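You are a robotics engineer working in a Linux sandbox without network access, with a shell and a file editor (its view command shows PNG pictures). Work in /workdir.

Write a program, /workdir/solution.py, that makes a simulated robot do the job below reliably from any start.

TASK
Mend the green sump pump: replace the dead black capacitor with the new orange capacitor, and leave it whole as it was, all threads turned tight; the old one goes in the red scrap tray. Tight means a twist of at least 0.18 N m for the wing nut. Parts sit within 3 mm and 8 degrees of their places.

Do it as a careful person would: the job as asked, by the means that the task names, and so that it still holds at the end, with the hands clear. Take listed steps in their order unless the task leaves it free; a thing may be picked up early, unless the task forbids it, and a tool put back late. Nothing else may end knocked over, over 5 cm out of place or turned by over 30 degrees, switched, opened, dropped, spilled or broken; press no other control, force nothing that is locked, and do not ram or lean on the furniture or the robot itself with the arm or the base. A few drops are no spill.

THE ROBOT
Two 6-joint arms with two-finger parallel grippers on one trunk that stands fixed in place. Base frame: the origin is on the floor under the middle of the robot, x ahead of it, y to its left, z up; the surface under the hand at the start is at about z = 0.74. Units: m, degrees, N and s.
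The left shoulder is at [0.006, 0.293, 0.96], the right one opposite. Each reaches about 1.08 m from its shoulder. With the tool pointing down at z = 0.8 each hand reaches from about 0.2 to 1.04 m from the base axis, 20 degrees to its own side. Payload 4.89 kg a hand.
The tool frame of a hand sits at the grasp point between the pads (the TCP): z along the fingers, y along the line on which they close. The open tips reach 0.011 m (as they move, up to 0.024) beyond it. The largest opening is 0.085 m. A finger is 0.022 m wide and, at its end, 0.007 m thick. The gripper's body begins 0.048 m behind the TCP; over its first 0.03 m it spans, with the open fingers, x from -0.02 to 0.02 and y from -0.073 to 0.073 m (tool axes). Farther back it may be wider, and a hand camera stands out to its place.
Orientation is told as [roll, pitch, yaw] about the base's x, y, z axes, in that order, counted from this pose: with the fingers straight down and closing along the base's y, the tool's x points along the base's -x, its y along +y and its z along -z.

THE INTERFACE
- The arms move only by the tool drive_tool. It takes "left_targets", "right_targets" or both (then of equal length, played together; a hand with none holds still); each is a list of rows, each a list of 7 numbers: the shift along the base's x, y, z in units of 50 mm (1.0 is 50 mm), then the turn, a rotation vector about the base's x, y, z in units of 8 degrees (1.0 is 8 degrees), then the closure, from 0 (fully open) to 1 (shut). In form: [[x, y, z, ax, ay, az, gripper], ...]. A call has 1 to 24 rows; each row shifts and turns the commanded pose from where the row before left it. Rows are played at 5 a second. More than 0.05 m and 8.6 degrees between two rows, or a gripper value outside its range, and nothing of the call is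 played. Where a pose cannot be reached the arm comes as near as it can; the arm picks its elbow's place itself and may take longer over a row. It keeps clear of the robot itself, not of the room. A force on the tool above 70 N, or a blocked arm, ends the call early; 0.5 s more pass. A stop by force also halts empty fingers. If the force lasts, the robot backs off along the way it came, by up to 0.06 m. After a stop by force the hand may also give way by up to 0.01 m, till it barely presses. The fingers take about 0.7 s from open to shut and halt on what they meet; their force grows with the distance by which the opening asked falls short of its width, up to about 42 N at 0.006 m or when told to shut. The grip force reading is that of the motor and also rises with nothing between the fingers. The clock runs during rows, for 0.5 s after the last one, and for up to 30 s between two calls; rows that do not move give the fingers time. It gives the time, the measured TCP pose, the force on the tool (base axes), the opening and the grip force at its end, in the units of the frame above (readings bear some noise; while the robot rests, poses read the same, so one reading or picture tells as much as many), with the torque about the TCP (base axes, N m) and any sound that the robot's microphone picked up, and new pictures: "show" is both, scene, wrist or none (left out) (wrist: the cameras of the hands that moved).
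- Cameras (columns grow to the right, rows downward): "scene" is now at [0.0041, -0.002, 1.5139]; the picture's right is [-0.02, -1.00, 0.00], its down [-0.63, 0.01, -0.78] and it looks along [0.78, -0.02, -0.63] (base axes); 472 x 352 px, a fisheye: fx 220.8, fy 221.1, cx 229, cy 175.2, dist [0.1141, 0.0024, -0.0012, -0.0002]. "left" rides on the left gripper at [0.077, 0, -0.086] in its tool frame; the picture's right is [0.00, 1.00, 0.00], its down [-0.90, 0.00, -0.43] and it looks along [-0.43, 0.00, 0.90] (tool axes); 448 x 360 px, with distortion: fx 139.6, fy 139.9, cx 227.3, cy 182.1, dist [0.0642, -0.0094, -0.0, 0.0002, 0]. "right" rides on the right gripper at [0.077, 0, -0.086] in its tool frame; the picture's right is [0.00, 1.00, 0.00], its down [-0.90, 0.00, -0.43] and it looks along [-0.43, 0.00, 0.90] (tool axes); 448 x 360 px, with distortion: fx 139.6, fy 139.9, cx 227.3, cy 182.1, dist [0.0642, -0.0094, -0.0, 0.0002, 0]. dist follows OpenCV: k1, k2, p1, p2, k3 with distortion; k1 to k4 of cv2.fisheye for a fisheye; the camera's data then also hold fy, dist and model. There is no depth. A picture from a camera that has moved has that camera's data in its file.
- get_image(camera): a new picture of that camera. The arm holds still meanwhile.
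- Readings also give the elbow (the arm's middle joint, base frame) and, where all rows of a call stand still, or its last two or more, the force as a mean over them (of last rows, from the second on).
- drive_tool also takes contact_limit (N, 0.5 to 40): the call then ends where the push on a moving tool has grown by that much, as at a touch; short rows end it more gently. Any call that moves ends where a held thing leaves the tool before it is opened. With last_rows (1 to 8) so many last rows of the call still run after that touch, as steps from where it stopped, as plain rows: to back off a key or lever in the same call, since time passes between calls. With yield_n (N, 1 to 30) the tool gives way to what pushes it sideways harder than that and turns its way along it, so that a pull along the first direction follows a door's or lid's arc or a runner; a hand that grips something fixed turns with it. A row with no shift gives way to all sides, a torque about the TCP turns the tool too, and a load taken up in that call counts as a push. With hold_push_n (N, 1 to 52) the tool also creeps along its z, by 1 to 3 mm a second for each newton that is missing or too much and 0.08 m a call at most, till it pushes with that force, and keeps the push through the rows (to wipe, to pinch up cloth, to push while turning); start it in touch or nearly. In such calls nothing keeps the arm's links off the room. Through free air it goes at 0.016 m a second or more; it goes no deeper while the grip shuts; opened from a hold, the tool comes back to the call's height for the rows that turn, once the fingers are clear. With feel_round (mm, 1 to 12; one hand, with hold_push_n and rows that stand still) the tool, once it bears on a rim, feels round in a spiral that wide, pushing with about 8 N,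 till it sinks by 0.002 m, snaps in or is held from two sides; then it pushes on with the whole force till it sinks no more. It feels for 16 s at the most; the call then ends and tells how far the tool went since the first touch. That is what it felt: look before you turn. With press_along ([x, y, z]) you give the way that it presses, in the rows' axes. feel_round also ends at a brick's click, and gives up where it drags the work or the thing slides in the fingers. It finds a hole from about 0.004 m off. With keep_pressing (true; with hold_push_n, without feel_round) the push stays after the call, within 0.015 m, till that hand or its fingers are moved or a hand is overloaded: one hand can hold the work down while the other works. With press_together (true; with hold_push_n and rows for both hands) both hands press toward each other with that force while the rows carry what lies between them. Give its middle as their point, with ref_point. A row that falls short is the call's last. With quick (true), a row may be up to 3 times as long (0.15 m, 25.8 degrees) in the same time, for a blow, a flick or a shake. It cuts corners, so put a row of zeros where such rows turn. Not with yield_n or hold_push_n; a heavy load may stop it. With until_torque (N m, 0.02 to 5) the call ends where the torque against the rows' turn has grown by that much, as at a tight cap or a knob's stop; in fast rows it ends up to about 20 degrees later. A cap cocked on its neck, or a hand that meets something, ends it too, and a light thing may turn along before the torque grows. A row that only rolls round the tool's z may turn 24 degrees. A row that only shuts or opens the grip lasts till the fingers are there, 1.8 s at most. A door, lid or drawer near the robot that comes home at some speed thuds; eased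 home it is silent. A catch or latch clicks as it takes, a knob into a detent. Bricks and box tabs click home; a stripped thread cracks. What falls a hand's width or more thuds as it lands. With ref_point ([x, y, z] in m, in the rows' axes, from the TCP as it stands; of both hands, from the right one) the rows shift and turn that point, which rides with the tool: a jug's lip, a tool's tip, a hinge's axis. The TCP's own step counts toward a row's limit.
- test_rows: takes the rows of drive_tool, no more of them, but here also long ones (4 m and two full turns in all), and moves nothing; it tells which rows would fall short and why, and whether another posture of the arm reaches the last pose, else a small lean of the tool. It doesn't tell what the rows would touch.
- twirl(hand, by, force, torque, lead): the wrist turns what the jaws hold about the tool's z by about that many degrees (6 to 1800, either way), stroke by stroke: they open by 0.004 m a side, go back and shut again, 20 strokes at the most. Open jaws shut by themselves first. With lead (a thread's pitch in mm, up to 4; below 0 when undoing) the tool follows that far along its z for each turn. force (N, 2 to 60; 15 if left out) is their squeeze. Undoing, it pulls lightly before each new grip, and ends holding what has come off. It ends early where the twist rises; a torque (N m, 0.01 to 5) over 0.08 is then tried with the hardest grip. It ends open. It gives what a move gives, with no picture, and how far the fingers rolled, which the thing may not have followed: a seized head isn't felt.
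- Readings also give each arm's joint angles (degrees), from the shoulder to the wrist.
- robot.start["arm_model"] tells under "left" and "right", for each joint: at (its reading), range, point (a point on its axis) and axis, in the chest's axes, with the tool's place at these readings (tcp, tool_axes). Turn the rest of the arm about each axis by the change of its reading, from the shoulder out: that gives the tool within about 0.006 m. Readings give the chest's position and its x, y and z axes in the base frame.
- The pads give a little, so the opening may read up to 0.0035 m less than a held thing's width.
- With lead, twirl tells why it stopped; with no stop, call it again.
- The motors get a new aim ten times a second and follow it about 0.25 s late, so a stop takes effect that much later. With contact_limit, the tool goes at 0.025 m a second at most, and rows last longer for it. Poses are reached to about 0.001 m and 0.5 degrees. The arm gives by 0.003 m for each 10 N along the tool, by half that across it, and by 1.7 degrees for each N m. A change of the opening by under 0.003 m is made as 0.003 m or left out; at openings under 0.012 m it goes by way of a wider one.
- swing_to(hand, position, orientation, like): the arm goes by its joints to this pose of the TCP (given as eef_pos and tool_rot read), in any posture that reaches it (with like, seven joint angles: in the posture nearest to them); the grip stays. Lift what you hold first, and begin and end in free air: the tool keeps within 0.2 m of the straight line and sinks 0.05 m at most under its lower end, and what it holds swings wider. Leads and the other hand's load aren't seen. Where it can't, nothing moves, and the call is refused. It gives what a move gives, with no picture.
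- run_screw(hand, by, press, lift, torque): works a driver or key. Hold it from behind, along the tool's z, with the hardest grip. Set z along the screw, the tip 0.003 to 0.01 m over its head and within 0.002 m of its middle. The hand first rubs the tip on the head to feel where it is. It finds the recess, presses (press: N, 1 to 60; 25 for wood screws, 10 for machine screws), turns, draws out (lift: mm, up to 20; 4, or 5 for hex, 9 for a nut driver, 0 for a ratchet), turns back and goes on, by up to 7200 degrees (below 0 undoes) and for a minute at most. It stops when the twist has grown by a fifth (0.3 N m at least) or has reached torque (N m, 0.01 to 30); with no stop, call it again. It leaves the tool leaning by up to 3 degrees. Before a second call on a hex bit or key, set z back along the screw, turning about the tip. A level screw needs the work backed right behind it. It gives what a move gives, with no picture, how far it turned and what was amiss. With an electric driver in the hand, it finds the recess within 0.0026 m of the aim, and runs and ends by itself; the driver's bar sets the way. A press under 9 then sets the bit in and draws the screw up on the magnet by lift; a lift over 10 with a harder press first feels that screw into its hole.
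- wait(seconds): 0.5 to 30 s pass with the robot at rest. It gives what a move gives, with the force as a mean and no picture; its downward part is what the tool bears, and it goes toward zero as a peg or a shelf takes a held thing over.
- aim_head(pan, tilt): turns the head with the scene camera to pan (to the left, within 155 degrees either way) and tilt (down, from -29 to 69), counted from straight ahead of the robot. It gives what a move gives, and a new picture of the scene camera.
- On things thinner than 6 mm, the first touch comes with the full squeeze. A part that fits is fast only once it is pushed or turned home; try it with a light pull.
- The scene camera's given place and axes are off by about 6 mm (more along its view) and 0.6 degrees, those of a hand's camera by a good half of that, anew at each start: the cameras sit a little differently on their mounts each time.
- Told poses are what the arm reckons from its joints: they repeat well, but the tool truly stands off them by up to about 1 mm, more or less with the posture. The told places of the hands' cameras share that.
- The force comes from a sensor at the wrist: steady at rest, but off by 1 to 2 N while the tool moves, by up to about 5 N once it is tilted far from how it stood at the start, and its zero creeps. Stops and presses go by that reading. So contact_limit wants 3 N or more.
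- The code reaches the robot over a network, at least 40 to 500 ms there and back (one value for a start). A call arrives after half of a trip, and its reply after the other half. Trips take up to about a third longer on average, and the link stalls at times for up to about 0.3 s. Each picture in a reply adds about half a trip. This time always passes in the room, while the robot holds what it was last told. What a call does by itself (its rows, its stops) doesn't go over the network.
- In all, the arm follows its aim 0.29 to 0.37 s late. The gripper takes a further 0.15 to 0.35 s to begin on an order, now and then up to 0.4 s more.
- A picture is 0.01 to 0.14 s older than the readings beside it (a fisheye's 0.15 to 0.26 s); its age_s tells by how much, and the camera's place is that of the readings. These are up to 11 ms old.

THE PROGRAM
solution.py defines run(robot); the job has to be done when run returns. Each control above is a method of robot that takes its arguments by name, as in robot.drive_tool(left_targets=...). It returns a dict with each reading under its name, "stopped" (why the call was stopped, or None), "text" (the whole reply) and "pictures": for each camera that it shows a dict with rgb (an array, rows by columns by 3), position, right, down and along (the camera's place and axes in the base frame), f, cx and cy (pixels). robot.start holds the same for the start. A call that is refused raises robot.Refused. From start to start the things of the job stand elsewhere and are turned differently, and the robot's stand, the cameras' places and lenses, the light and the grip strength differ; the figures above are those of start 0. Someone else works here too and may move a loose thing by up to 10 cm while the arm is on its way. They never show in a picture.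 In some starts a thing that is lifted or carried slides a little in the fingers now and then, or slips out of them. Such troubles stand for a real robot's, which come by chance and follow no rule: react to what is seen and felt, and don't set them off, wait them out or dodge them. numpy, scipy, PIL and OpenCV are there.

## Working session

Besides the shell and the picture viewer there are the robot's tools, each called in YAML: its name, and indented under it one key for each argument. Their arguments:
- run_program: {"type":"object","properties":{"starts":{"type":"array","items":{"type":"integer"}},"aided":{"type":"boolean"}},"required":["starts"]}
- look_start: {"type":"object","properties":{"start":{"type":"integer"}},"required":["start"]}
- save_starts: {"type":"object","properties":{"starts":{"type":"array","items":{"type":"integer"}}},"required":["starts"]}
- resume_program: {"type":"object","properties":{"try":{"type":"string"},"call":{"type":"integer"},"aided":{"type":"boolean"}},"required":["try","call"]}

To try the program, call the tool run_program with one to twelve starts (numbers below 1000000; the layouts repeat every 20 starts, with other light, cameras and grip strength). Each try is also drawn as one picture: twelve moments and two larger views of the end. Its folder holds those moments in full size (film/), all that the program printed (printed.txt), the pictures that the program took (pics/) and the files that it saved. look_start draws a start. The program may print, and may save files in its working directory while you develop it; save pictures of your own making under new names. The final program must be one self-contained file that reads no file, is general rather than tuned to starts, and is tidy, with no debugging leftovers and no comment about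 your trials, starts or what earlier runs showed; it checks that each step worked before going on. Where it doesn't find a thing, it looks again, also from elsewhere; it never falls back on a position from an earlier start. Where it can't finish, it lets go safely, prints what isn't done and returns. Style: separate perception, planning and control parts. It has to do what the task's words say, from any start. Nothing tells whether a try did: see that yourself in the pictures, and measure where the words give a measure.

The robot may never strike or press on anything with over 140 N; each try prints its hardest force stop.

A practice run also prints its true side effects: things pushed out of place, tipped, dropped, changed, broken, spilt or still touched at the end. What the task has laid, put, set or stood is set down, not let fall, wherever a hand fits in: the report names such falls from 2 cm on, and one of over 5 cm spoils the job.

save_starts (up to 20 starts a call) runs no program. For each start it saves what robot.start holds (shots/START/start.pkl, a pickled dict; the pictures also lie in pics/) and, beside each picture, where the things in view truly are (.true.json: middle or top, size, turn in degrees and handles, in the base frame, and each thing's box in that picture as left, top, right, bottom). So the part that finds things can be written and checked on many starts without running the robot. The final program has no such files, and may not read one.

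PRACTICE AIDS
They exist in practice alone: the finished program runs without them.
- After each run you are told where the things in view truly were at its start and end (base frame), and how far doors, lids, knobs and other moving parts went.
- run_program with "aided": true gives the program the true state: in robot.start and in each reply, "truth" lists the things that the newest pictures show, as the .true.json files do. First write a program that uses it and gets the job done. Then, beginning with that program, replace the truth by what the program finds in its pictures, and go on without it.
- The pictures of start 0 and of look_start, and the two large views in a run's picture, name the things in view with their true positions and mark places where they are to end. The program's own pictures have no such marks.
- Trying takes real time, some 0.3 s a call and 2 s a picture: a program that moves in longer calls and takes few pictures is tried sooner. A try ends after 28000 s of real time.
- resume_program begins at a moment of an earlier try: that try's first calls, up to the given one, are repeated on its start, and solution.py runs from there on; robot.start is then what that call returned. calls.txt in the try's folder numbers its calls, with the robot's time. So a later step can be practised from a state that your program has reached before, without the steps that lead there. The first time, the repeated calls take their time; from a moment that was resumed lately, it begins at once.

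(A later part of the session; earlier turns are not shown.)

```bash
cd /workdir; cat src/c_planning.py
```

```text
# ======================================================================================
# Planning
# ======================================================================================

STEEP = 25.0              # lean from which a hand counts as steep
ALL_PITCHES = (0, 10, -10, 20, -20, 28, -30, 35, -40, -50, -58)     # the camera is low at those above 0


@dataclass(frozen=True)
class Grasp:
    """How a hand stands at a part: its roll, and its tilt about the line on which the jaws close."""
    side: str
    yaw: float
    pitch: float = 0.0
    tight: bool = False       # for a corner: the jaws open less, and the hand may brush past things and stop short

    @property
    def lean(self):
        return self.pitch * unit(self.yaw)[:2]

    @property
    def axes(self):
        return tool_axes(self.yaw, self.lean)

    @property
    def corner(self):
        """How much lower than its middle the corner of a fingertip is."""
        return 0.011 * abs(unit(self.pitch)[1])

    def backing(self, part):
        """Nearly level way by which a leaning hand leaves a part on the table, so as to clear any overhang."""
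        if abs(self.pitch) < 20 or part.aloft:
            return np.zeros(3)
        return 0.003 * UP - 0.02 * np.sign(self.pitch) * unit(self.yaw)

    def tcp(self, width, foot, tips):
        """TCP that brings the fingertips so high over foot, when the jaws are so wide."""
        bite = 0.003
        return foot + UP * (tips + bite) - self.axes[:, 2] * (fingertip_reach(width) - bite)

    def snug(self, part):
        """Tells whether the pads meet the part where they should; if not, they catch it as it comes."""
        return not part.period or abs(wrap(self.yaw - part.yaw, 180)) < 1 or part.fitted

    def opening(self, part):
        if self.snug(part) and not self.tight:
            return part.kind.opening
        return np.ptp(part.corners @ self.axes[:, 1]) + (0.010 if self.tight else 0.020)

    def spans(self, part):
        """Tells whether the jaws open wide enough. Their tips sink as they shut, and must not land on a flat part."""
        opening = self.opening(part)
        sinking = fingertip_reach(0.0) - fingertip_reach(opening)
        return opening <= FULL_OPENING and sinking < part.top - part.base[2] + 0.001

    def on(self, part):
        """TCP at which the jaws are shut on the part. Leaning fingers take a low part with their lower corners."""
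        kind, spot, tips = part.kind, part.pos, part.kind.tips
        if part.tilt:
            lying = LYING[kind][part.tilt]
            spot = at_height(part.point(lying.along) if self.snug(part) else part.middle, part.base[2])
            tips = lying.tips
        rise = max(0.0, min(tips, 0.0012) + self.corner - tips)
        ahead = rise * np.sign(self.pitch) * unit(self.yaw)
        return self.tcp(kind.width if self.snug(part) else 0.015, spot + ahead, tips + rise)

    def atop(self, part):
        """TCP at which the shut fingers rest on the part."""
        return self.tcp(0.0, at_height(part.middle, part.corners[:, 2].max()), self.corner)

    def over(self, part):
        """TCP from which the hand looks at the part."""
        tcp = self.tcp(part.kind.width, at_height(part.middle, part.top), 0.02 + self.corner)
        return within_reach(self.side, tcp + self.backing(part), self.axes)


@dataclass(frozen=True)
class Route:
    """The grasps with which a part is taken up and put at its goal."""
    take: Grasp
    put: Grasp
    goal: np.ndarray
    cost: float


def upright(lean):
    """The lean with which a hand travels and rolls: none instead of a steep one."""
    return np.asarray(lean, float) * (np.linalg.norm(lean) < STEEP)


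def up_to(pitch):
    return np.arange(-pitch, pitch + 0.1, 1.5)


def first(options):
    return next(filter(None, options), None)


def heading(side, tcp):
    """Tool yaw at which the wrist's last joint stands in the middle of its range."""
    offset = tcp[:2] - ARM_AXIS[side]
    aside = np.degrees(np.arcsin(min(1.0, WRIST_ASIDE / np.linalg.norm(offset))))
    return bearing(offset) + (aside if side == 'left' else -aside)


def arm_joints(side, tcp, axes):
    """The shoulder, the forearm's end, and the wrist's two joints after that."""
    wrist = tcp - WRIST * axes[:, 2]
    plane = heading(side, wrist)
    outward, upward = axes[:, 2] @ unit(plane), axes[2, 2]
    knuckle = wrist + 0.1 * (upward * unit(plane) - outward * UP) / np.hypot(outward, upward)
    end = knuckle + WRIST_ASIDE * unit(plane + (90 if side == 'left' else -90))
    return at_height(ARM_AXIS[side], SHOULDER), end, knuckle, wrist


def spare_reach(side, tcp, axes):
    """How much farther the arm could stretch at this pose."""
    shoulder, end, _, _ = arm_joints(side, tcp, axes)
    return np.sqrt(max((UPPER_ARM + FOREARM) ** 2 - (end[2] - SHOULDER) ** 2, 0.0)) - flat_distance(end, shoulder)


def within_reach(side, tcp, axes):
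    """The point, drawn toward the arm as far as it has to be."""
    offset = np.append(tcp[:2] - ARM_AXIS[side], 0.0)
    return tcp - offset / np.linalg.norm(offset) * max(0.0, 0.006 - spare_reach(side, tcp, axes))


def column(side, tcp, axes, top):
    """Points on the way from tcp up to the height top, as straight as the arm reaches. A steep hand backs out."""
    heights = np.linspace(tcp[2], top, int(np.ceil(max(top - tcp[2], 0.0) / 0.04)) + 1)
    foot = tcp - 0.07 * axes[:, 2] * (-axes[2, 2] < unit(STEEP)[0])
    return [tcp] + [within_reach(side, at_height(foot, z), axes) for z in heights[1:]]


def hand_spheres(opening):
    """Spheres (x, y, z, radius in the tool's frame) that enclose fingers, body and camera."""
    y = opening / 2
    fingers = [(x, y + 0.004, z, 0.006) for x in (-0.006, 0.006) for z in (0.018, 0.009, 0.0)]
    links = [(0, y + 0.007, -0.012, 0.012), (0, y + 0.014, -0.030, 0.017), (0, 0.028 + y / 2, -0.052, 0.022),
             (0, 0.048, -0.075, 0.022), *((-0.040, 0.005, z, 0.017) for z in (-0.098, -0.120, -0.142))]
    body = [(0, 0, -0.075, 0.028), (0, 0, -0.105, 0.039), (0, 0, -0.140, 0.040), (0, 0, -0.180, 0.043),
            (0.076, 0, -0.104, 0.028), (0.065, 0, -0.130, 0.030)]
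    return np.array([(x, side * y, z, r) for x, y, z, r in fingers + links for side in (1, -1)] + body, float)


def arm_spheres(side, tcp, axes):
    """Spheres (x, y, z, radius) that enclose the wrist and the forearm."""
    shoulder, end, knuckle, wrist = arm_joints(side, tcp, axes)
    span = np.linalg.norm(shoulder - end)
    bend = np.degrees(np.arccos(np.clip((FOREARM ** 2 + span ** 2 - UPPER_ARM ** 2) / (2 * FOREARM * span), -1, 1)))
    slope = bend + np.degrees(np.arcsin((SHOULDER - end[2]) / span))
    elbow = end + FOREARM * attitude(bearing(shoulder - end), -slope)[:, 0]
    middles = np.vstack([np.linspace(wrist, knuckle, 3), np.linspace(knuckle, end, 3), np.linspace(end, elbow, 7)])
    return np.column_stack([middles, np.full(len(middles), 0.058)])


def pillars(part):
    """A part as upright cylinders (offset from its base, radius, height)."""
    kind, along = part.kind, unit(part.yaw)
    if kind is COVER:
        ears = [(part.axes @ ear, 0.012, ear[2]) for ear in EARS]
        return [(0.0, 0.056, LID), *ears, *((x * along, 0.012, kind.height) for x in (-0.022, 0.0, 0.022))]
    if kind is BAR:
        return [(x * along, 0.010, kind.height) for x in np.linspace(-0.032, 0.032, 6)]
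    spread = max(kind.height / 2 - 0.013, 0.0) if part.tilt % 180 else 0.0
    return [(x * along, kind.radius + 0.002, part.top - part.base[2]) for x in {-spread, spread}]


def nearest_side(*places):
    """The arm that has less far to go to the farthest of these places."""
    return min(ARM_AXIS, key=lambda side: max(flat_distance(place, ARM_AXIS[side]) for place in places))


def clear_of_other_arm(side, spots):
    return np.linalg.norm(spots[..., :2] - REST['left' if side == 'right' else 'right'][:2], axis=-1) > 0.30


class Bench:
    """What stands on the table, as upright cylinders (x, y, radius, top, bottom), and ways among them."""

    def __init__(self, centre, parts, tray):
        self.centre, self.yaw = centre, 0.0
        self.parts, self.tray = parts, tray
        self.views = []
        self.barred = []          # (side, place of the wrist) where an arm has been stopped

    def bar(self, side, tcp, axes):
        self.barred.append((side, tcp - WRIST * axes[:, 2]))

    def on_pump(self, x, y, z):
        return self.centre + about_z(self.yaw) @ np.array([x, y, z])

    def stud(self, index, z):
        return self.centre + STUD_CIRCLE * unit(self.yaw + 120 * index) + UP * z

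    def in_tray(self, point):
        tray = self.tray
        return tray.pos is not None and bool(np.all(np.abs(about_z(-tray.yaw) @ (point - tray.pos))[:2] < TRAY_HALF))

    def floor(self, point):
        return at_height(point, TABLE + (TRAY_FLOOR if self.in_tray(point) else 0.0))

    def landings(self, part):
        """Where a part may have come to lie: on the table, the cover or the open pump, as (middle, radius)."""
        cover = next(other for other in self.parts if other.kind is COVER)
        places = [(self.centre + (*WORK_AREA.mean(axis=0), 0.0), 0.55)]
        if part.kind in (NUT, BAR, CAP):
            places.append((cover.pos + UP * LID, 0.08))
        if part.kind is not TRAY and not cover.fitted:
            places.append((self.centre + UP * (DECK + 0.02), 0.08))
        return places

    def admits(self, view, seen, part):
        """Tells whether a sighting can be of this part: it is in the work area, and not of some other thing."""
        others = [other for other in self.parts if other is not part and other.pos is not None]
        if seen.aloft:
            return all(flat_distance(seen.middle, other.middle) > 0.02 for other in others if other.kind is part.kind)
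        things = [self.centre + ring(0.058, 0.0, DECK)]
        if part.kind not in (COVER, TRAY):
            things += [other.corners for other in others]
        offset = (seen.middle - self.centre)[:2]
        return bool(np.all((offset > WORK_AREA[0]) & (offset < WORK_AREA[1]))) and not any(
            view.hides(points, seen.base) for points in things)

    def cylinders(self, skip):
        """The pump with its studs, the next job's things, the parts and the tray's rim."""
        rows = [(*self.on_pump(x, y, 0)[:2], radius, TABLE + top, TABLE + bottom)
                for x, y, radius, top, bottom in (*PUMP, NEXT_JOB)]
        for index in range(3):
            x, y, deck = self.stud(index, DECK)
            rows += [(x, y, 0.012, deck, deck - 0.03), (x, y, 0.004, deck + 0.06, deck)]
        for part in self.parts:
            if part is not skip and part.pos is not None:
                floor = part.base[2]
                rows += [(*(part.base + aside)[:2], radius, floor + top, floor) for aside, radius, top in pillars(part)]
        tray = self.tray
        if tray.pos is not None:
            rim = [(x, y) for x, y in product(np.linspace(-1, 1, 17), repeat=2) if max(abs(x), abs(y)) == 1]
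            rim = tray.pos[:2] + (np.array(rim) * TRAY_HALF) @ about_z(tray.yaw)[:2, :2].T
            rows += [(x, y, 0.004, TABLE + TRAY.height, TABLE) for x, y in rim] + [(*tray.pos[:2], 0.06, 0.0, 0.0)]
        return np.array(rows)

    @staticmethod
    def clearance(side, tcp, axes, opening, cylinders):
        """Least gap between the hand and the cylinders, or between the arm and these, the table or the robot."""
        hand, arm = hand_spheres(opening), arm_spheres(side, tcp, axes)
        shoulder, end, _, _ = arm_joints(side, tcp, axes)
        spheres = np.vstack([np.column_stack([tcp + hand[:, :3] @ axes.T, hand[:, 3]]), arm])
        aside = np.linalg.norm(spheres[:, None, :2] - cylinders[:, :2], axis=2) - cylinders[:, 2]
        above = np.maximum(spheres[:, 2:3] - cylinders[:, 3], cylinders[:, 4] - spheres[:, 2:3])
        gaps = np.hypot(np.maximum(aside, 0), np.maximum(above, 0)) + np.minimum(np.maximum(aside, above), 0)
        below = np.minimum(arm[:, 2] - TABLE, np.linalg.norm(np.maximum(arm[:, [0, 2]] - PLINTH, 0.0), axis=1))
        return float(min((gaps - spheres[:, 3:]).min(), (below - arm[:, 3]).min(),
                         np.linalg.norm(end - shoulder) - FOLDED))

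    def cruise_height(self, start, goal, hang, skip):
        """TCP height at which the hand, and a load that hangs so far below it, clears the way."""
        cylinders = self.cylinders(skip)
        way = np.linspace(start[:2], goal[:2], 30)
        aside = np.linalg.norm(way[:, None] - cylinders[:, :2], axis=2).min(axis=0) - cylinders[:, 2]
        top = cylinders[aside < 0.11, 3].max(initial=TABLE + 0.02)
        return max(top + 0.015 + hang, min(start[2], goal[2]))

    def cramped(self, side, points, axes, opening, skip):
        """Tells whether the hand passes close by something at one of these points."""
        cylinders = self.cylinders(skip)
        return any(self.clearance(side, point, axes, opening, cylinders) < 0.012 for point in points)

    def room_to_roll(self, part, grasp, start, end):
        """Tells whether the hand can roll from start to end over the part. The leaflet stands behind the pump."""
        if part.fitted:
            return True
        tcp, cylinders = grasp.over(part), self.cylinders(part)
        return (part.aloft or part.pos[0] < self.centre[0] + 0.03) and all(
            self.clearance(grasp.side, tcp, tool_axes(yaw, grasp.lean), part.kind.opening, cylinders) > 0.008
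            for yaw in np.linspace(start, end, 13))

    def rate(self, grasp, part, tcp, floor, opening, backing=0.0):
        """Cost of this grasp at this TCP, over a floor of this height or else in the pump. None if it can't be done."""
        axes = grasp.axes
        wrist = tcp - WRIST * axes[:, 2]
        if abs(wrap(grasp.yaw - heading(grasp.side, wrist))) > ROLL_RANGE - 12:
            return None
        if spare_reach(grasp.side, tcp + UP * (0.05 if floor else part.kind.draw), axes) < 0.008:
            return None
        if not floor:
            return abs(grasp.pitch)
        barred = any(side == grasp.side and flat_distance(wrist, place) < 0.04 for side, place in self.barred)
        if barred or wrist[0] > self.centre[0] + WORK_AREA[1, 0] + 0.04:
            return None
        cylinders = self.cylinders(part)
        cylinders = cylinders[cylinders[:, 3] > floor + (0.012 if floor > TABLE + 0.03 else 0.0)]
        room = 1.0
        shutting = [(tcp + backing * grasp.tight / 3, opening - by) for by in (0.0, 0.01, 0.02)]
        descent = [tcp + backing + UP * 0.02, *column(grasp.side, tcp + backing + UP * 0.04, axes, TABLE + 0.27)]
        for point, width in shutting + [(point, opening) for point in descent]:
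            room = min(room, self.clearance(grasp.side, point, axes, width, cylinders))
            if room < (-0.005 if grasp.tight else 0.003):
                return None
        camera_away = 3 * (1 - unit(grasp.yaw)[0]) if tcp[0] > self.centre[0] - 0.05 else 0.0
        return abs(grasp.pitch) + camera_away + 1000 * max(0.0, 0.025 - room)

    def yaws(self, part, in_pump):
        """Tool yaws at which the jaws fit the part, in the pump or as it is on the table."""
        if part.kind is NUT and in_pump:
            return [bearing(part.home - self.centre) + turn + flip for turn in (0, -20, 20) for flip in (0, 180)]
        if in_pump:
            return [self.yaw + 90, self.yaw - 90]
        return [part.yaw, part.yaw + 180] if part.period else list(np.arange(-180.0, 180.0, 15.0))

    def rated(self, part, grasps):
        """Those of the grasps with which the part can be taken up, with their costs."""
        floor = None if part.fitted else part.base[2]
        costs = [(self.rate(grasp, part, grasp.on(part), floor, grasp.opening(part), grasp.backing(part)), grasp)
                 for grasp in grasps if grasp.spans(part)]
        return [(cost + 30 * (not grasp.snug(part)), grasp) for cost, grasp in costs if cost is not None]

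    def best_route(self, part, takes, puts, goal, tips, facings=(0.0,), margin=180.0):
        """Cheapest route from one of the rated grasps takes to one of the grasps puts; None if there is none.

        The part has to end within margin of one of the yaws facings.
        """
        routes = []
        floor = None if goal is part.home else goal[2]
        for put in puts if takes else ():
            tcp = put.tcp(part.kind.width, goal, max(tips, put.corner))
            put_cost = self.rate(put, part, tcp, floor, part.kind.opening)
            for take_cost, take in takes if put_cost is not None else ():
                turn = wrap(put.yaw - take.yaw)
                if any(abs(wrap(part.yaw + turn - yaw)) <= margin for yaw in facings):
                    cost = take_cost + put_cost + abs(turn) / 200 + abs(wrap(take.yaw)) / 2000
                    routes.append(Route(take, put, goal, cost))
        return min(routes, key=lambda route: route.cost, default=None)

    def plan_transfer(self, side, part, goal, pitches, snug=True, tight=False):
        """Route on which the part keeps its tilt, with the hand as upright as can be."""
        best, facing = None, ()
        take_yaws = self.yaws(part, part.fitted) if snug else part.yaw + np.arange(0.0, 360.0, 15.0)
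        put_yaws = self.yaws(part, True) if goal is part.home else take_yaws[0] + np.arange(0.0, 360.0, 15.0)
        if part.kind is COVER and goal is part.home:
            facing = [self.yaw + 90], 90.0
        elif part.tilt and part.kind is not OLD and snug:
            facing = self.righting_yaws(side, part, goal), 8.0
        for pitch in sorted(pitches, key=abs):
            if best and best.cost <= 2 * abs(pitch):
                break
            takes = self.rated(part, [Grasp(side, yaw, pitch, tight) for yaw in take_yaws])
            puts = [Grasp(side, yaw, pitch) for yaw in put_yaws]
            route = self.best_route(part, takes, puts, goal, 0.0 if part.tilt else part.kind.tips, *facing)
            if route and (best is None or route.cost < best.cost):
                best = route
        return best

    def righting_yaws(self, side, part, goal):
        """Yaws at which a part that has tipped over is best laid at goal, for this arm to right it."""
        kind, costs = part.kind, {}
        for yaw in part.yaw + np.arange(0.0, 360.0, 15.0):
            grasp = Grasp(side, yaw + 180, LYING[kind][part.tilt].pitches[0])
            cost = self.rate(grasp, part, grasp.tcp(kind.width, goal, grasp.corner), goal[2], kind.opening)
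            if cost is not None:
                costs[yaw] = cost
        return [yaw for yaw, cost in costs.items() if cost < min(costs.values()) + 10]

    def plan_righting(self, side, part, goal):
        """Route on which a part that has tipped over is turned toward upright."""
        lying = LYING[part.kind][part.tilt] if part.tilt else None
        if not lying or not lying.pitches or part.aloft:
            return None
        yaws = [part.yaw + 180] if part.tilt % 180 else self.yaws(part, False)
        takes = self.rated(part, [Grasp(side, yaw, lying.pitches[0]) for yaw in yaws])
        turns = [sign * turn for turn in (90, 70, 110, 50, 130) for sign in (1, -1)]
        puts = [Grasp(side, heading(side, goal) + turn, lying.pitches[1]) for turn in turns]
        return self.best_route(part, takes, puts, goal, 0.0)

    def plan_parking(self, part, sides, next_side):
        """Route by which one of these arms brings the part to where the next one can take it.

        Best is a route that rights it. For a part in a tight corner, any grip with a leaning hand will do.
        """
        options = [(side, place) for side in sides for place in self.parking_places(part, {side, next_side})]
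        route = (first(self.plan_righting(side, part, place) for side, place in options)
                 or first(self.plan_transfer(side, part, place, up_to(12 if part.fitted else 24))
                          for side, place in options))
        if route or part.fitted:
            return route
        return first(self.plan_transfer(side, part, place, ALL_PITCHES, part.kind in (CAP, COVER), tight)
                     for tight in (False, True) for side, place in options)

    def plan_dragging(self, part, sides):
        """Grasp with which shut fingers, pressed on a part, draw it out of a corner, and the shift; or None."""
        cylinders = self.cylinders(part)

        def room(shift):
            return min(np.min(np.linalg.norm((part.base + aside + shift)[:2] - cylinders[:, :2], axis=1)
                              - cylinders[:, 2]) - radius for aside, radius, _ in pillars(part))

        def cost(grasp, shift):
            costs = [self.rate(replace(grasp, tight=share < 0.3), part, grasp.atop(part) + shift * share,
                               part.base[2], 0.0, grasp.backing(part)) for share in np.linspace(0.0, 1.0, 5)]
            return np.inf if None in costs else sum(costs) - 4.5 * abs(grasp.pitch)

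        shifts = [length * unit(angle) for length in (0.07, 0.12) for angle in range(0, 360, 15)]
        shifts = [shift for shift in shifts
                  if min(room(shift * share) for share in np.linspace(0.1, 1.0, 10)) > min(room(0.0), 0.0) - 0.002]
        grasps = [Grasp(*stance, tight=True) for stance in product(sides, range(0, 360, 30), ALL_PITCHES)]
        grasps = [grasp for grasp in grasps
                  if self.rate(grasp, part, grasp.atop(part), part.base[2], 0.0, grasp.backing(part)) is not None]
        for shift in sorted(shifts, key=lambda shift: 0.1 * shift[0] - min(room(shift), 0.05))[:8]:
            grasp = min(grasps, key=lambda grasp: cost(grasp, shift), default=None)
            if grasp and cost(grasp, shift) < np.inf:
                return grasp, shift
        return None

    def plan_set_down(self, part, grasp, places):
        """Route to the first of these places that a part which is held with this grasp can be brought to."""
        puts = [Grasp(grasp.side, grasp.yaw + turn, grasp.pitch) for turn in np.arange(0.0, 360.0, 15.0)]
        tips = 0.0 if part.tilt else part.kind.tips
        return first(self.best_route(part, [(0.0, grasp)], puts, place, tips) for place in places)

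    def pump_grasp(self, side, part):
        """The most upright grasp with which the hand reaches a part in the pump."""
        yaws = sorted(self.yaws(part, True), key=lambda yaw: abs(wrap(yaw - heading(side, part.home))))
        for pitch, yaw in product(np.arange(0.0, 18.1, 1.5), yaws):
            grasp = Grasp(side, yaw, pitch)
            if self.rate(grasp, part, grasp.tcp(part.kind.width, part.home, part.kind.tips), None, 0.0) is not None:
                return grasp
        raise Failure(f'the {part.kind.name} is out of reach')

    def parking_places(self, part, sides):
        """Bare spots between the robot and the pump that the hands named reach, the best first."""
        grid = np.mgrid[-0.30:0.031:0.01, -0.30:0.301:0.01].reshape(2, -1).T
        spots = self.centre[:2] + grid
        usable = spots[:, 0] > 0.30
        for side in sides:
            usable &= np.abs(np.linalg.norm(spots - ARM_AXIS[side], axis=1) - 0.59) < 0.23
            usable &= clear_of_other_arm(side, spots)
        crowding = np.zeros(len(spots))
        for x, y, radius, top, _ in self.cylinders(part):
            gap = np.hypot(spots[:, 0] - x, spots[:, 1] - y) - radius
            wanted = max(0.125 if top > TABLE + 0.10 else 0.06, part.kind.radius + 0.035)
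            usable &= gap > part.kind.radius + 0.015
            crowding = np.maximum(crowding, wanted - gap)
        footprint = np.vstack([ring(radius, TABLE) for radius in np.linspace(0.0, part.kind.radius + 0.04, 4)])
        spots, grid, crowding = spots[usable], grid[usable], crowding[usable]
        points = np.pad(spots, ((0, 0), (0, 1)))[:, None] + footprint
        strange = 1 - np.any([view.shows('wood', points) for view in self.views], axis=0).mean(axis=1)
        own_side = np.mean([ARM_AXIS[side] for side in sides], axis=0)
        cost = np.linalg.norm(grid, axis=1) + 0.3 * np.linalg.norm(spots - own_side, axis=1)
        places = []
        for spot in spots[np.argsort(cost + 20 * crowding + 2 * np.maximum(strange - 0.05, 0.0))]:
            if len(places) < 5 and all(flat_distance(spot, place) > 0.06 for place in places):
                places.append(at_height(spot, TABLE))
        return places

    def lookouts(self, side, near):
        """Poses (TCP, yaw) high over the bench from which to search it, beginning over near."""
        offsets = ((0.02, 0.0), (-0.10, -0.19), (-0.10, 0.19), (0.08, 0.20), (0.08, -0.20), (-0.22, 0.0))
        spots = [near[:2] + (0.0, y) for y in (0.05, -0.05)] + [self.centre[:2] + offset for offset in offsets]
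        spots = [within_reach(side, at_height(spot, TABLE + 0.31), tool_axes(0.0)) for spot in spots]
        return [(spot, yaw) for yaw in (0.0, 150.0) for spot in spots if clear_of_other_arm(side, spot)]
```

```bash
cd /workdir; cat src/d_arm.py; sed -n 1,330p src/e_job.py
```

```text
# ======================================================================================
# Control: one arm
# ======================================================================================

class Arm:
    """Queues rows for one arm, plays them, and keeps track of the pose that was commanded."""

    def __init__(self, robot, side):
        self.robot, self.side = robot, side
        self.reply = robot.start
        self.rows = []
        self.opening = FULL_OPENING
        self.camera_shifts = []
        self._adopt_readings()

    def reading(self, name):
        return np.asarray(self.reply[f'{self.side}_{name}'], float)

    @property
    def pos(self):
        return self.reading('eef_pos')

    @property
    def axes(self):
        return Rotation.from_euler('xyz', self.reading('tool_rot'), degrees=True).as_matrix() @ tool_axes(0.0)

    @property
    def width(self):
        return float(self.reading('width'))

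    @property
    def force(self):
        return self.reading('ft_force')

    @property
    def twist(self):
        """Torque with which a held thing resists being turned clockwise."""
        return float(-self.reading('torque') @ self.axes[:, 2])

    @property
    def camera_shift(self):
        """How far the hand's camera has been found to sit off its told place, in the tool's frame."""
        return np.median(self.camera_shifts, axis=0) if self.camera_shifts else np.zeros(3)

    def holds(self, kind, snug):
        if kind.squeeze:
            return self.width < kind.width + 0.004 and self.reading('finger_force') > 0.6
        return abs(self.width - kind.width) < 0.004 if snug else self.width > 0.003

    def heard(self, sound):
        return any('heard' in line and sound in line for line in self.reply['text'].splitlines())

    def _measured_attitude(self):
        axes = self.axes
        level = axes[:2, 2]
        lean = level / max(np.linalg.norm(level), 1e-9) * np.degrees(np.arccos(min(1.0, -axes[2, 2])))
        yaw = bearing((tool_axes(0.0, lean) @ tool_axes(0.0)).T @ -axes[:, 0])
        joint = self.reading('joint angles')[-1]
        rough = heading(self.side, self.pos - WRIST * axes[:, 2]) + (joint if self.side == 'left' else -joint)
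        return rough + wrap(yaw - rough), lean

    def _adopt_readings(self):
        self.aim = self.pos
        self.yaw, self.lean = self._measured_attitude()

    def _follow_readings(self):
        """Lets the commanded pose differ from the measured one by no more than the arm's play."""
        yaw, lean = self._measured_attitude()
        self.aim = self.pos + np.clip(self.aim - self.pos, -0.0005, 0.0005)
        self.yaw = yaw + np.clip(self.yaw - yaw, -0.4, 0.4)
        self.lean = lean + np.clip(self.lean - lean, -0.2, 0.2)

    def _row(self, shift, turn):
        closure = min(1.0, max(0.0, 1 - self.opening / FULL_OPENING))
        self.rows.append([float(value) for value in (*(shift / 0.05), *(turn / 8), closure)])

    def pause(self, rows=1):
        for _ in range(rows):
            self._row(np.zeros(3), np.zeros(3))
        return self

    def jaws(self, opening):
        opening = min(opening, FULL_OPENING)
        if opening != self.opening:
            self.opening = opening
            self.pause()
        return self

    def to(self, pos=None, step=0.04, yaw=None, lean=None):
        """Queues a straight move."""
        pos = self.aim if pos is None else np.asarray(pos, float)
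        yaw = self.yaw if yaw is None else yaw
        lean = self.lean if lean is None else np.asarray(lean, float)
        turn = abs(yaw - self.yaw) + np.linalg.norm(lean - self.lean)
        count = int(np.ceil(max(np.linalg.norm(pos - self.aim) / step, turn / 8, 1e-6)))
        before = tool_axes(self.yaw, self.lean)
        for share in np.arange(1, count + 1) / count:
            after = tool_axes(self.yaw + (yaw - self.yaw) * share, self.lean + (lean - self.lean) * share)
            self._row((pos - self.aim) / count, Rotation.from_matrix(after @ before.T).as_rotvec(degrees=True))
            before = after
        self.aim, self.yaw, self.lean = pos, yaw, lean
        return self

    def roll(self, yaw, step=23.5):
        """Queues a turn about the tool's own axis."""
        count = int(np.ceil(abs(yaw - self.yaw) / step))
        for _ in range(count):
            self._row(np.zeros(3), -tool_axes(0.0, self.lean)[:, 2] * (yaw - self.yaw) / count)
        self.yaw = yaw
        return self

    def play(self, loaded=False, **options):
        """Plays what is queued. Tells what ended it early: 'touch', 'twist', 'empty', 'force' or None."""
        rows, self.rows = self.rows, []
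        for first in range(0, len(rows), 24):
            self.reply = self.robot.drive_tool(**{f'{self.side}_targets': rows[first:first + 24]}, **options)
            reason = self.reply['stopped']
            if reason:
                self._adopt_readings()
                for words, name in (('as was asked', 'touch'), ('torque grew', 'twist'), ('left the tool', 'empty')):
                    if words in reason:
                        return name
                return 'force'
        if not loaded:
            self._follow_readings()
        return None

    def legal_yaw(self, yaw, tcp, lean=(0.0, 0.0)):
        """The same yaw, counted within the wrist's range at this place."""
        middle = heading(self.side, tcp - WRIST * tool_axes(0.0, lean)[:, 2])
        return middle + float(np.clip(wrap(yaw - middle), -ROLL_RANGE, ROLL_RANGE))

    def view(self):
        return View(self.robot.get_image(camera=self.side)['pictures'][self.side], self.axes @ self.camera_shift)

    def look(self):
        """A view from the hand, in which its own fingers are left out."""
        view, tip = self.view(), fingertip_reach(self.width)
        finger = np.vstack([block((-0.011, 0.011), (0.0, y), [z]) for y, z in ((0.008, tip), (0.012, tip - 0.04))])
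        for side in (1, -1):
            view = view.without(self.pos + ((finger + (0.0, self.width / 2, 0.0)) * (1, side, 1)) @ self.axes.T)
        return view


# ======================================================================================
# Control: the steps of the job
# ======================================================================================

ATTEMPTS = 9              # at one step
DOUBT = 0.15              # what a sighting loses for each time that its place was tried in vain
FORK_GAP = 0.008          # jaws this far apart drive the wings and leave the nut free to climb
FORK_TIPS = 0.0135
FORK_SLACK = 12.0
FORK_OPEN = 0.040
NUDGES = [(0.0, 0.0)] + [tuple(radius * unit(angle)[:2]) for radius, angles in
                         ((0.0009, (0, 180, 90, 270)), (0.0013, (45, 225, 135, 315)), (0.0021, range(0, 360, 45)))
                         for angle in angles]


@dataclass
class Load:
    """A part in the fingers: the grasp that took it, and its foot and axes in the tool's frame."""
    part: Part
    grasp: Grasp
    snug: bool
    offset: np.ndarray
    axes: np.ndarray


class Job:
    def __init__(self, robot):
        self.robot = robot
        self.arms = {side: Arm(robot, side) for side in ARM_AXIS}
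        self.bench = self.main = self.load = None
        self.arm = self.arms['left']
        self.nuts = [Part(NUT, fitted=True) for _ in range(3)]
        self.cover, self.bar, self.cap, self.old = (Part(kind, fitted=True) for kind in (COVER, BAR, CAP, OLD))
        self.new, self.tray = Part(NEW), Part(TRAY)
        self.parts = [*self.nuts, self.cover, self.bar, self.cap, self.old, self.new]
        self.misses = []

    def steps(self):
        """The job in the order of the pump's leaflet, as (name, method, part)."""
        nuts, lids = list(enumerate(self.nuts, 1)), (self.cover, self.bar, self.cap)
        return [('find the pump, the new capacitor and the tray', self.survey, None),
                *((f'take off wing nut {number}', self.remove, nut) for number, nut in nuts),
                *((f'take off the {part.kind.name}', self.remove, part) for part in lids),
                ('put the dead capacitor in the tray', self.scrap, self.old),
                *((f'fit the {part.kind.name}', self.refit, part) for part in (self.new, *reversed(lids))),
                *((f'fit and tighten wing nut {number}', self.refit, nut) for number, nut in nuts),
                ('check that the dead capacitor is in the tray', self.check_tray, self.old)]

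    # ---------------------------------------------------------------- moving about

    def use(self, side):
        """Goes on with that arm, once the other one is out of its way."""
        if side != self.arm.side:
            self.rest()
            self.arm = self.arms[side]
        return self.arm

    def rest(self):
        self.travel(REST[self.arm.side], 0.0)

    def travel(self, tcp, yaw, lean=(0.0, 0.0), opening=None):
        """Moves to a pose by way of a height that clears everything between."""
        arm, load, side = self.arm, self.load, self.arm.side
        hang, skip = (max(0.03, np.linalg.norm(load.offset)), load.part) if load else (0.03, None)
        step, roll_step = (0.03, 14.0) if load else (0.045, 23.5)
        yaw, axes = arm.legal_yaw(yaw, tcp, lean), tool_axes(yaw, lean)
        top = self.bench.cruise_height(arm.aim, tcp, hang, skip) if self.bench else tcp[2]
        for point in column(side, arm.aim, arm.axes, top)[1:]:
            arm.to(point, step)
        descent = column(side, tcp, axes, top)[::-1]
        leans = upright(arm.lean), upright(lean)
        ends = [within_reach(side, point, tool_axes(0.0, tilt)) for point, tilt in zip((arm.aim, descent[0]), leans)]
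        middles = [heading(side, end - WRIST * tool_axes(0.0, tilt)[:, 2]) for end, tilt in zip(ends, leans)]
        if np.any(leans[0] != arm.lean):
            arm.to(ends[0], step, lean=leans[0])
        arm.roll(float(np.clip(yaw, max(middles) - ROLL_RANGE, min(middles) + ROLL_RANGE)), roll_step)
        if opening is not None:
            arm.jaws(opening)
        arm.pause().to(ends[1], step, lean=leans[1]).roll(yaw, roll_step).to(descent[0], step, lean=lean)
        options = {}
        if self.bench and self.bench.cramped(side, descent[1:], axes, max(arm.opening, arm.width), skip):
            self.expect_free(arm.pause().play())
            options = {'contact_limit': 8.0}
        for point in descent[1:]:
            arm.to(point, step)
        self.expect_free(arm.pause().play(**options))
        if np.linalg.norm(arm.pos - tcp) > 0.002:
            self.expect_free(arm.to(tcp, 0.02, yaw, lean).pause().play(contact_limit=8.0))
            self.expect_arrival(tcp, axes)

    def hover(self, tcp, yaw, opening=None):
        """Brings the upright hand as near to this point as the arm reaches."""
        self.travel(within_reach(self.arm.side, tcp, tool_axes(0.0)), yaw, opening=opening)

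    def rise(self, height):
        arm = self.arm
        self.expect_free(arm.to(within_reach(arm.side, arm.aim + UP * height, arm.axes), 0.012).pause().play())

    def holding(self):
        return self.load is not None and self.arm.holds(self.load.part.kind, self.load.snug)

    def expect_free(self, stop):
        if self.load and (stop == 'empty' or not self.holding()):
            raise Mishap(f'the {self.load.part.kind.name} left the fingers')
        if stop and stop != 'empty':
            raise Mishap('the hand met something on its way')

    def expect_arrival(self, tcp, axes):
        if np.linalg.norm(self.arm.pos - tcp) > 0.004:
            if self.bench:
                self.bench.bar(self.arm.side, tcp, axes)
            raise Mishap('the arm fell short of its goal')

    def lower(self, tcp, limit, beyond=0.0, careful=()):
        """Goes down to tcp, and so far beyond it, slowly at the heights careful. Tells whether it touched."""
        arm = self.arm
        bottom = tcp[2] - beyond
        arm.to(at_height(tcp, arm.aim[2]))
        while arm.aim[2] > bottom + 1e-6:
            near = any(-0.004 < arm.aim[2] - tcp[2] - height < 0.008 for height in careful)
            arm.to(at_height(tcp, max(bottom, arm.aim[2] - (0.0012 if near else 0.004))))
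        stop = arm.pause().play(contact_limit=limit)
        if stop == 'touch':
            self.expect_free(None)
            return True
        self.expect_free(stop)
        self.expect_arrival(at_height(tcp, bottom), arm.axes)
        return False

    # ---------------------------------------------------------------- looking

    def survey(self, _):
        """Finds the pump and measures its wing nuts, then finds the new capacitor and the tray."""
        for side in ARM_AXIS:
            self.use(side)
        self.rest()
        views = self.find_closed_pump()
        bench = self.bench
        self.main = nearest_side(*(nut.home for nut in self.nuts))
        self.use(self.main)
        for nut in self.nuts:
            looks = self.look_closely(nut, bench.pump_grasp(self.main, nut))
            self.measure(nut, looks)
            views += [view for view, _ in looks]
        studs = [nut.pos for nut in self.nuts]
        self.place_pump(*stud_circle(studs))
        for nut, stud in zip(self.nuts, studs):
            if flat_distance(nut.home, stud) > 0.004:
                raise Mishap('the pump did not stay where it was measured')
            nut.pos, nut.home = stud, at_height(stud, TABLE + NUT.seat)
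        bench.views = views
        for part in (self.new, self.tray):
            _, best, _ = best_pair([seen for view in views for seen in self.spot(view, part, *bench.landings(part)[0])])
            if best:
                part.adopt(best)
            else:
                self.search(part, bench.centre)

    def find_closed_pump(self):
        """Looks for the pump with the head, and then from above. Gives the views that were taken."""
        views = []
        for pan, tilt in ((0, 48), (30, 48), (-30, 48), (0, 30), (0, 65)):
            views.append(View(self.robot.aim_head(pan=pan, tilt=tilt)['pictures']['scene']))
            rough = find_pump(views[-1])
            if rough is None:
                continue
            self.bench = Bench(rough, self.parts, self.tray)
            arm = self.use(nearest_side(rough + (STUD_CIRCLE, 0.0, 0.0)))
            for aside, yaw in ((0.0, 0.0), (0.05, 40.0), (-0.05, -40.0)):
                self.hover(rough + (0.0, aside, 0.31), yaw, FULL_OPENING)
                views.append(arm.look())
                pose = pump_pose(views[-1], rough)
                if pose:
                    self.place_pump(*pose)
                    return views
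            self.rest()
        raise Failure('the pump was not found')

    def place_pump(self, centre, yaw):
        bench = self.bench
        bench.centre, bench.yaw = centre, yaw
        for part in self.parts:
            foot = bench.stud(self.nuts.index(part), 0.0) if part.kind is NUT else centre
            part.home = foot + UP * part.kind.seat
            if part.fitted and part.kind is NUT:
                part.pos = at_height(part.home, TABLE + NUT_TIGHT + PITCH * min(part.turns, STUD_TURNS))
            elif part.fitted:
                part.pos, part.yaw = part.home, yaw + 90

    def spot(self, view, part, near, radius):
        """Sightings of the part about near. Those count for less that are where it was sought in vain."""
        if part.kind is CAP:
            view = view.without(self.tray.corners)
        found = [seen for seen in sightings(view, part, near, radius)
                 if part.fitted or self.bench.admits(view, seen, part)]
        for seen, (missed, place) in product(found, self.misses):
            if missed is part and np.linalg.norm(seen.middle - place) < 0.025:
                seen.agreement -= DOUBT
        return found

    def sight(self, part, near, radius):
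        """Takes a picture, and the part's pose from it. Tells whether it shows the part about near."""
        seen = first(self.spot(self.arm.look(), part, near, radius))
        if seen:
            part.adopt(seen)
        return seen is not None

    def look_closely(self, part, grasp):
        """Views of a part from just above it, with the tool's axes: from two sides where there is room."""
        arm = self.arm
        stance = grasp if upright(grasp.lean).any() else Grasp(grasp.side, grasp.yaw)
        end = arm.legal_yaw(stance.yaw, stance.over(part), stance.lean)
        start = arm.legal_yaw(end + 180, stance.over(part), stance.lean)
        if not self.bench.room_to_roll(part, stance, start, end):
            self.travel(grasp.over(part), grasp.yaw, grasp.lean, grasp.opening(part))
            return [(arm.look(), arm.axes)]
        self.travel(stance.over(part), start, stance.lean, part.kind.opening)
        one = (arm.look(), arm.axes)
        self.expect_free(arm.roll(end).pause(2).play())
        return [one, (arm.look(), arm.axes)]

    def measure(self, part, looks):
        """Takes a part's pose from close views; with two, the camera's offset cancels.

        Tells whether the part lies about as it was thought to.
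        """
        arm, before = self.arm, replace(part)
        near, radius = (part.base, 0.02) if part.aloft else (self.bench.floor(part.middle), 0.15)
        as_lying = part.kind is OLD and not part.aloft
        found = [[seen for seen in self.spot(view, part, near, radius) if seen.tilt or not as_lying]
                 for view, _ in looks]
        if not any(found):
            raise Mishap(f'the {part.kind.name} is not where it was')
        best = max((seen[0] for seen in found if seen), key=lambda seen: seen.agreement)
        _, *pair = best_pair([seen for seen in chain(*found) if flat_distance(seen.middle, best.middle) < 0.025])
        if pair[0]:
            axes = [looks[seen in found[1]][1] for seen in pair]
            best, offset = merged(pair[0], axes[0], pair[1], axes[1])
            height_known = part.fitted or not (part.aloft or best.tilt)
            if height_known and np.linalg.norm(arm.camera_shift - offset) < 0.009:
                arm.camera_shifts.append(arm.camera_shift - offset)
        part.adopt(best)
        turned = abs(wrap(part.yaw - before.yaw, 180)) if part.period else 0.0
        return flat_distance(part.middle, before.middle) < 0.015 and part.tilt == before.tilt and turned < 25

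    def search(self, part, near):
        """Looks the bench over from above, beginning at near, till two pictures agree on the part."""
        seen, least = [], 0.6 - DOUBT * sum(missed is part for missed, _ in self.misses)
        for number, (tcp, yaw) in enumerate(self.bench.lookouts(self.arm.side, near)):
            self.travel(tcp, yaw, opening=None if self.load else FULL_OPENING)
            view = self.arm.look()
            for landing in self.bench.landings(part):
                seen += self.spot(view, part, *landing)
            merit, best, other = best_pair(seen)
            if merit > max(0.95 - 0.045 * number, least):
                found = triangulated(best, other) if best.aloft else best
                if not found.aloft or self.bench.admits(view, found, part):
                    return part.adopt(found)
                seen.remove(best)
        raise Failure(f'the {part.kind.name} was not found')

    def load_sag(self):
        arm, load = self.arm, self.load
        return sag(arm.view(), load.part.kind, arm.pos + arm.axes @ load.offset, arm.axes @ load.axes, -UP)

    # ---------------------------------------------------------------- handling parts

    def hindered(self, part, how):
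        """The mishap of a hand that is stopped at a part. On the table, another grasp is tried next."""
        if part.aloft:
            return Mishap(how)
        self.bench.bar(self.arm.side, self.arm.pos, self.arm.axes)
        return Blocked(how)

    def reach_for(self, part, grasp):
        """Brings the open jaws around a part. If it lies loose on the pump, they feel for what it lies on."""
        arm, opening, backing = self.arm, grasp.opening(part), grasp.backing(part)
        tcp = grasp.on(part) + backing
        yaw = arm.legal_yaw(grasp.yaw, tcp, grasp.lean)
        if abs(yaw - arm.yaw) > 20 or np.linalg.norm(grasp.lean - arm.lean) > 10 or flat_distance(tcp, arm.pos) > 0.03:
            self.travel(grasp.over(part), yaw, grasp.lean, opening)
        self.expect_free(arm.jaws(opening).to(at_height(tcp, arm.aim[2]), yaw=yaw, lean=grasp.lean).play())
        unsure = 0.008 if part.stranded else 0.0
        if self.lower(tcp, 5.0, beyond=unsure):
            if arm.pos[2] > tcp[2] + unsure - 0.001:
                raise self.hindered(part, f'the fingers met something above the {part.kind.name}')
            arm.to(arm.aim + UP * (fingertip_reach(part.kind.width) - fingertip_reach(opening) + 0.002))
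        self.close_in(backing)

    def close_in(self, backing):
        """Moves the hand in by as much as it stands back. Where it touches something, it gives way a little."""
        arm = self.arm
        if backing.any() and arm.to(arm.aim - backing, 0.002).pause().play(contact_limit=5.0):
            arm.to(arm.aim + backing / 8)

    def grip(self, part, grasp):
        """Shuts the jaws on a part, and notes how it sits in them."""
        arm, kind = self.arm, part.kind
        self.reach_for(part, grasp)
        snug = grasp.snug(part) and not part.stranded
        arm.jaws(kind.squeeze).pause(2).play(loaded=True)
        if kind is BAR and snug and abs(arm.width - BAR.height) < 0.002:
            arm.jaws(0.02).to(arm.aim + UP * 0.009).to(arm.aim + arm.axes[:, 1] * 0.016, 0.004).play(contact_limit=8.0)
            raise Mishap('the clamp bar stood on its edge, and was tipped over')
        if not arm.holds(kind, snug):
            if grasp.backing(part).any():
                self.bench.bar(arm.side, arm.pos, arm.axes)
            raise Mishap(f'the fingers did not close on the {kind.name}')
        held = replace(part, yaw=grasp.yaw + 180 * round(wrap(part.yaw - grasp.yaw) / 180) if snug else part.yaw)
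        offset = arm.axes.T @ (held.middle - arm.pos) * (1, 0, 1) - grasp.axes.T @ (held.middle - held.pos)
        self.load = Load(part, grasp, snug, offset, grasp.axes.T @ held.axes)

    def lift(self, backing=0.0):
        """Draws the held part back by so much and then straight up, clear of where it sat."""
        arm, part = self.arm, self.load.part
        start = arm.aim + backing
        if np.any(backing):
            arm.to(start, 0.005)
        arm.to(start + UP * min(0.012, part.kind.entry + 0.006), 0.003)
        arm.to(start + UP * (part.kind.draw if part.aloft else 0.03), 0.012)
        stop = arm.play() if self.load.snug and not np.any(backing) else arm.play(contact_limit=12.0)
        part.fitted = False
        if stop == 'touch':
            self.load = None
            raise self.hindered(part, f'the {part.kind.name} is caught on something')
        self.expect_free(stop)

    def take(self, part, plan):
        """Measures a part and grips it, on the route that plan() gives. Gives that route, or None."""
        route = plan()
```

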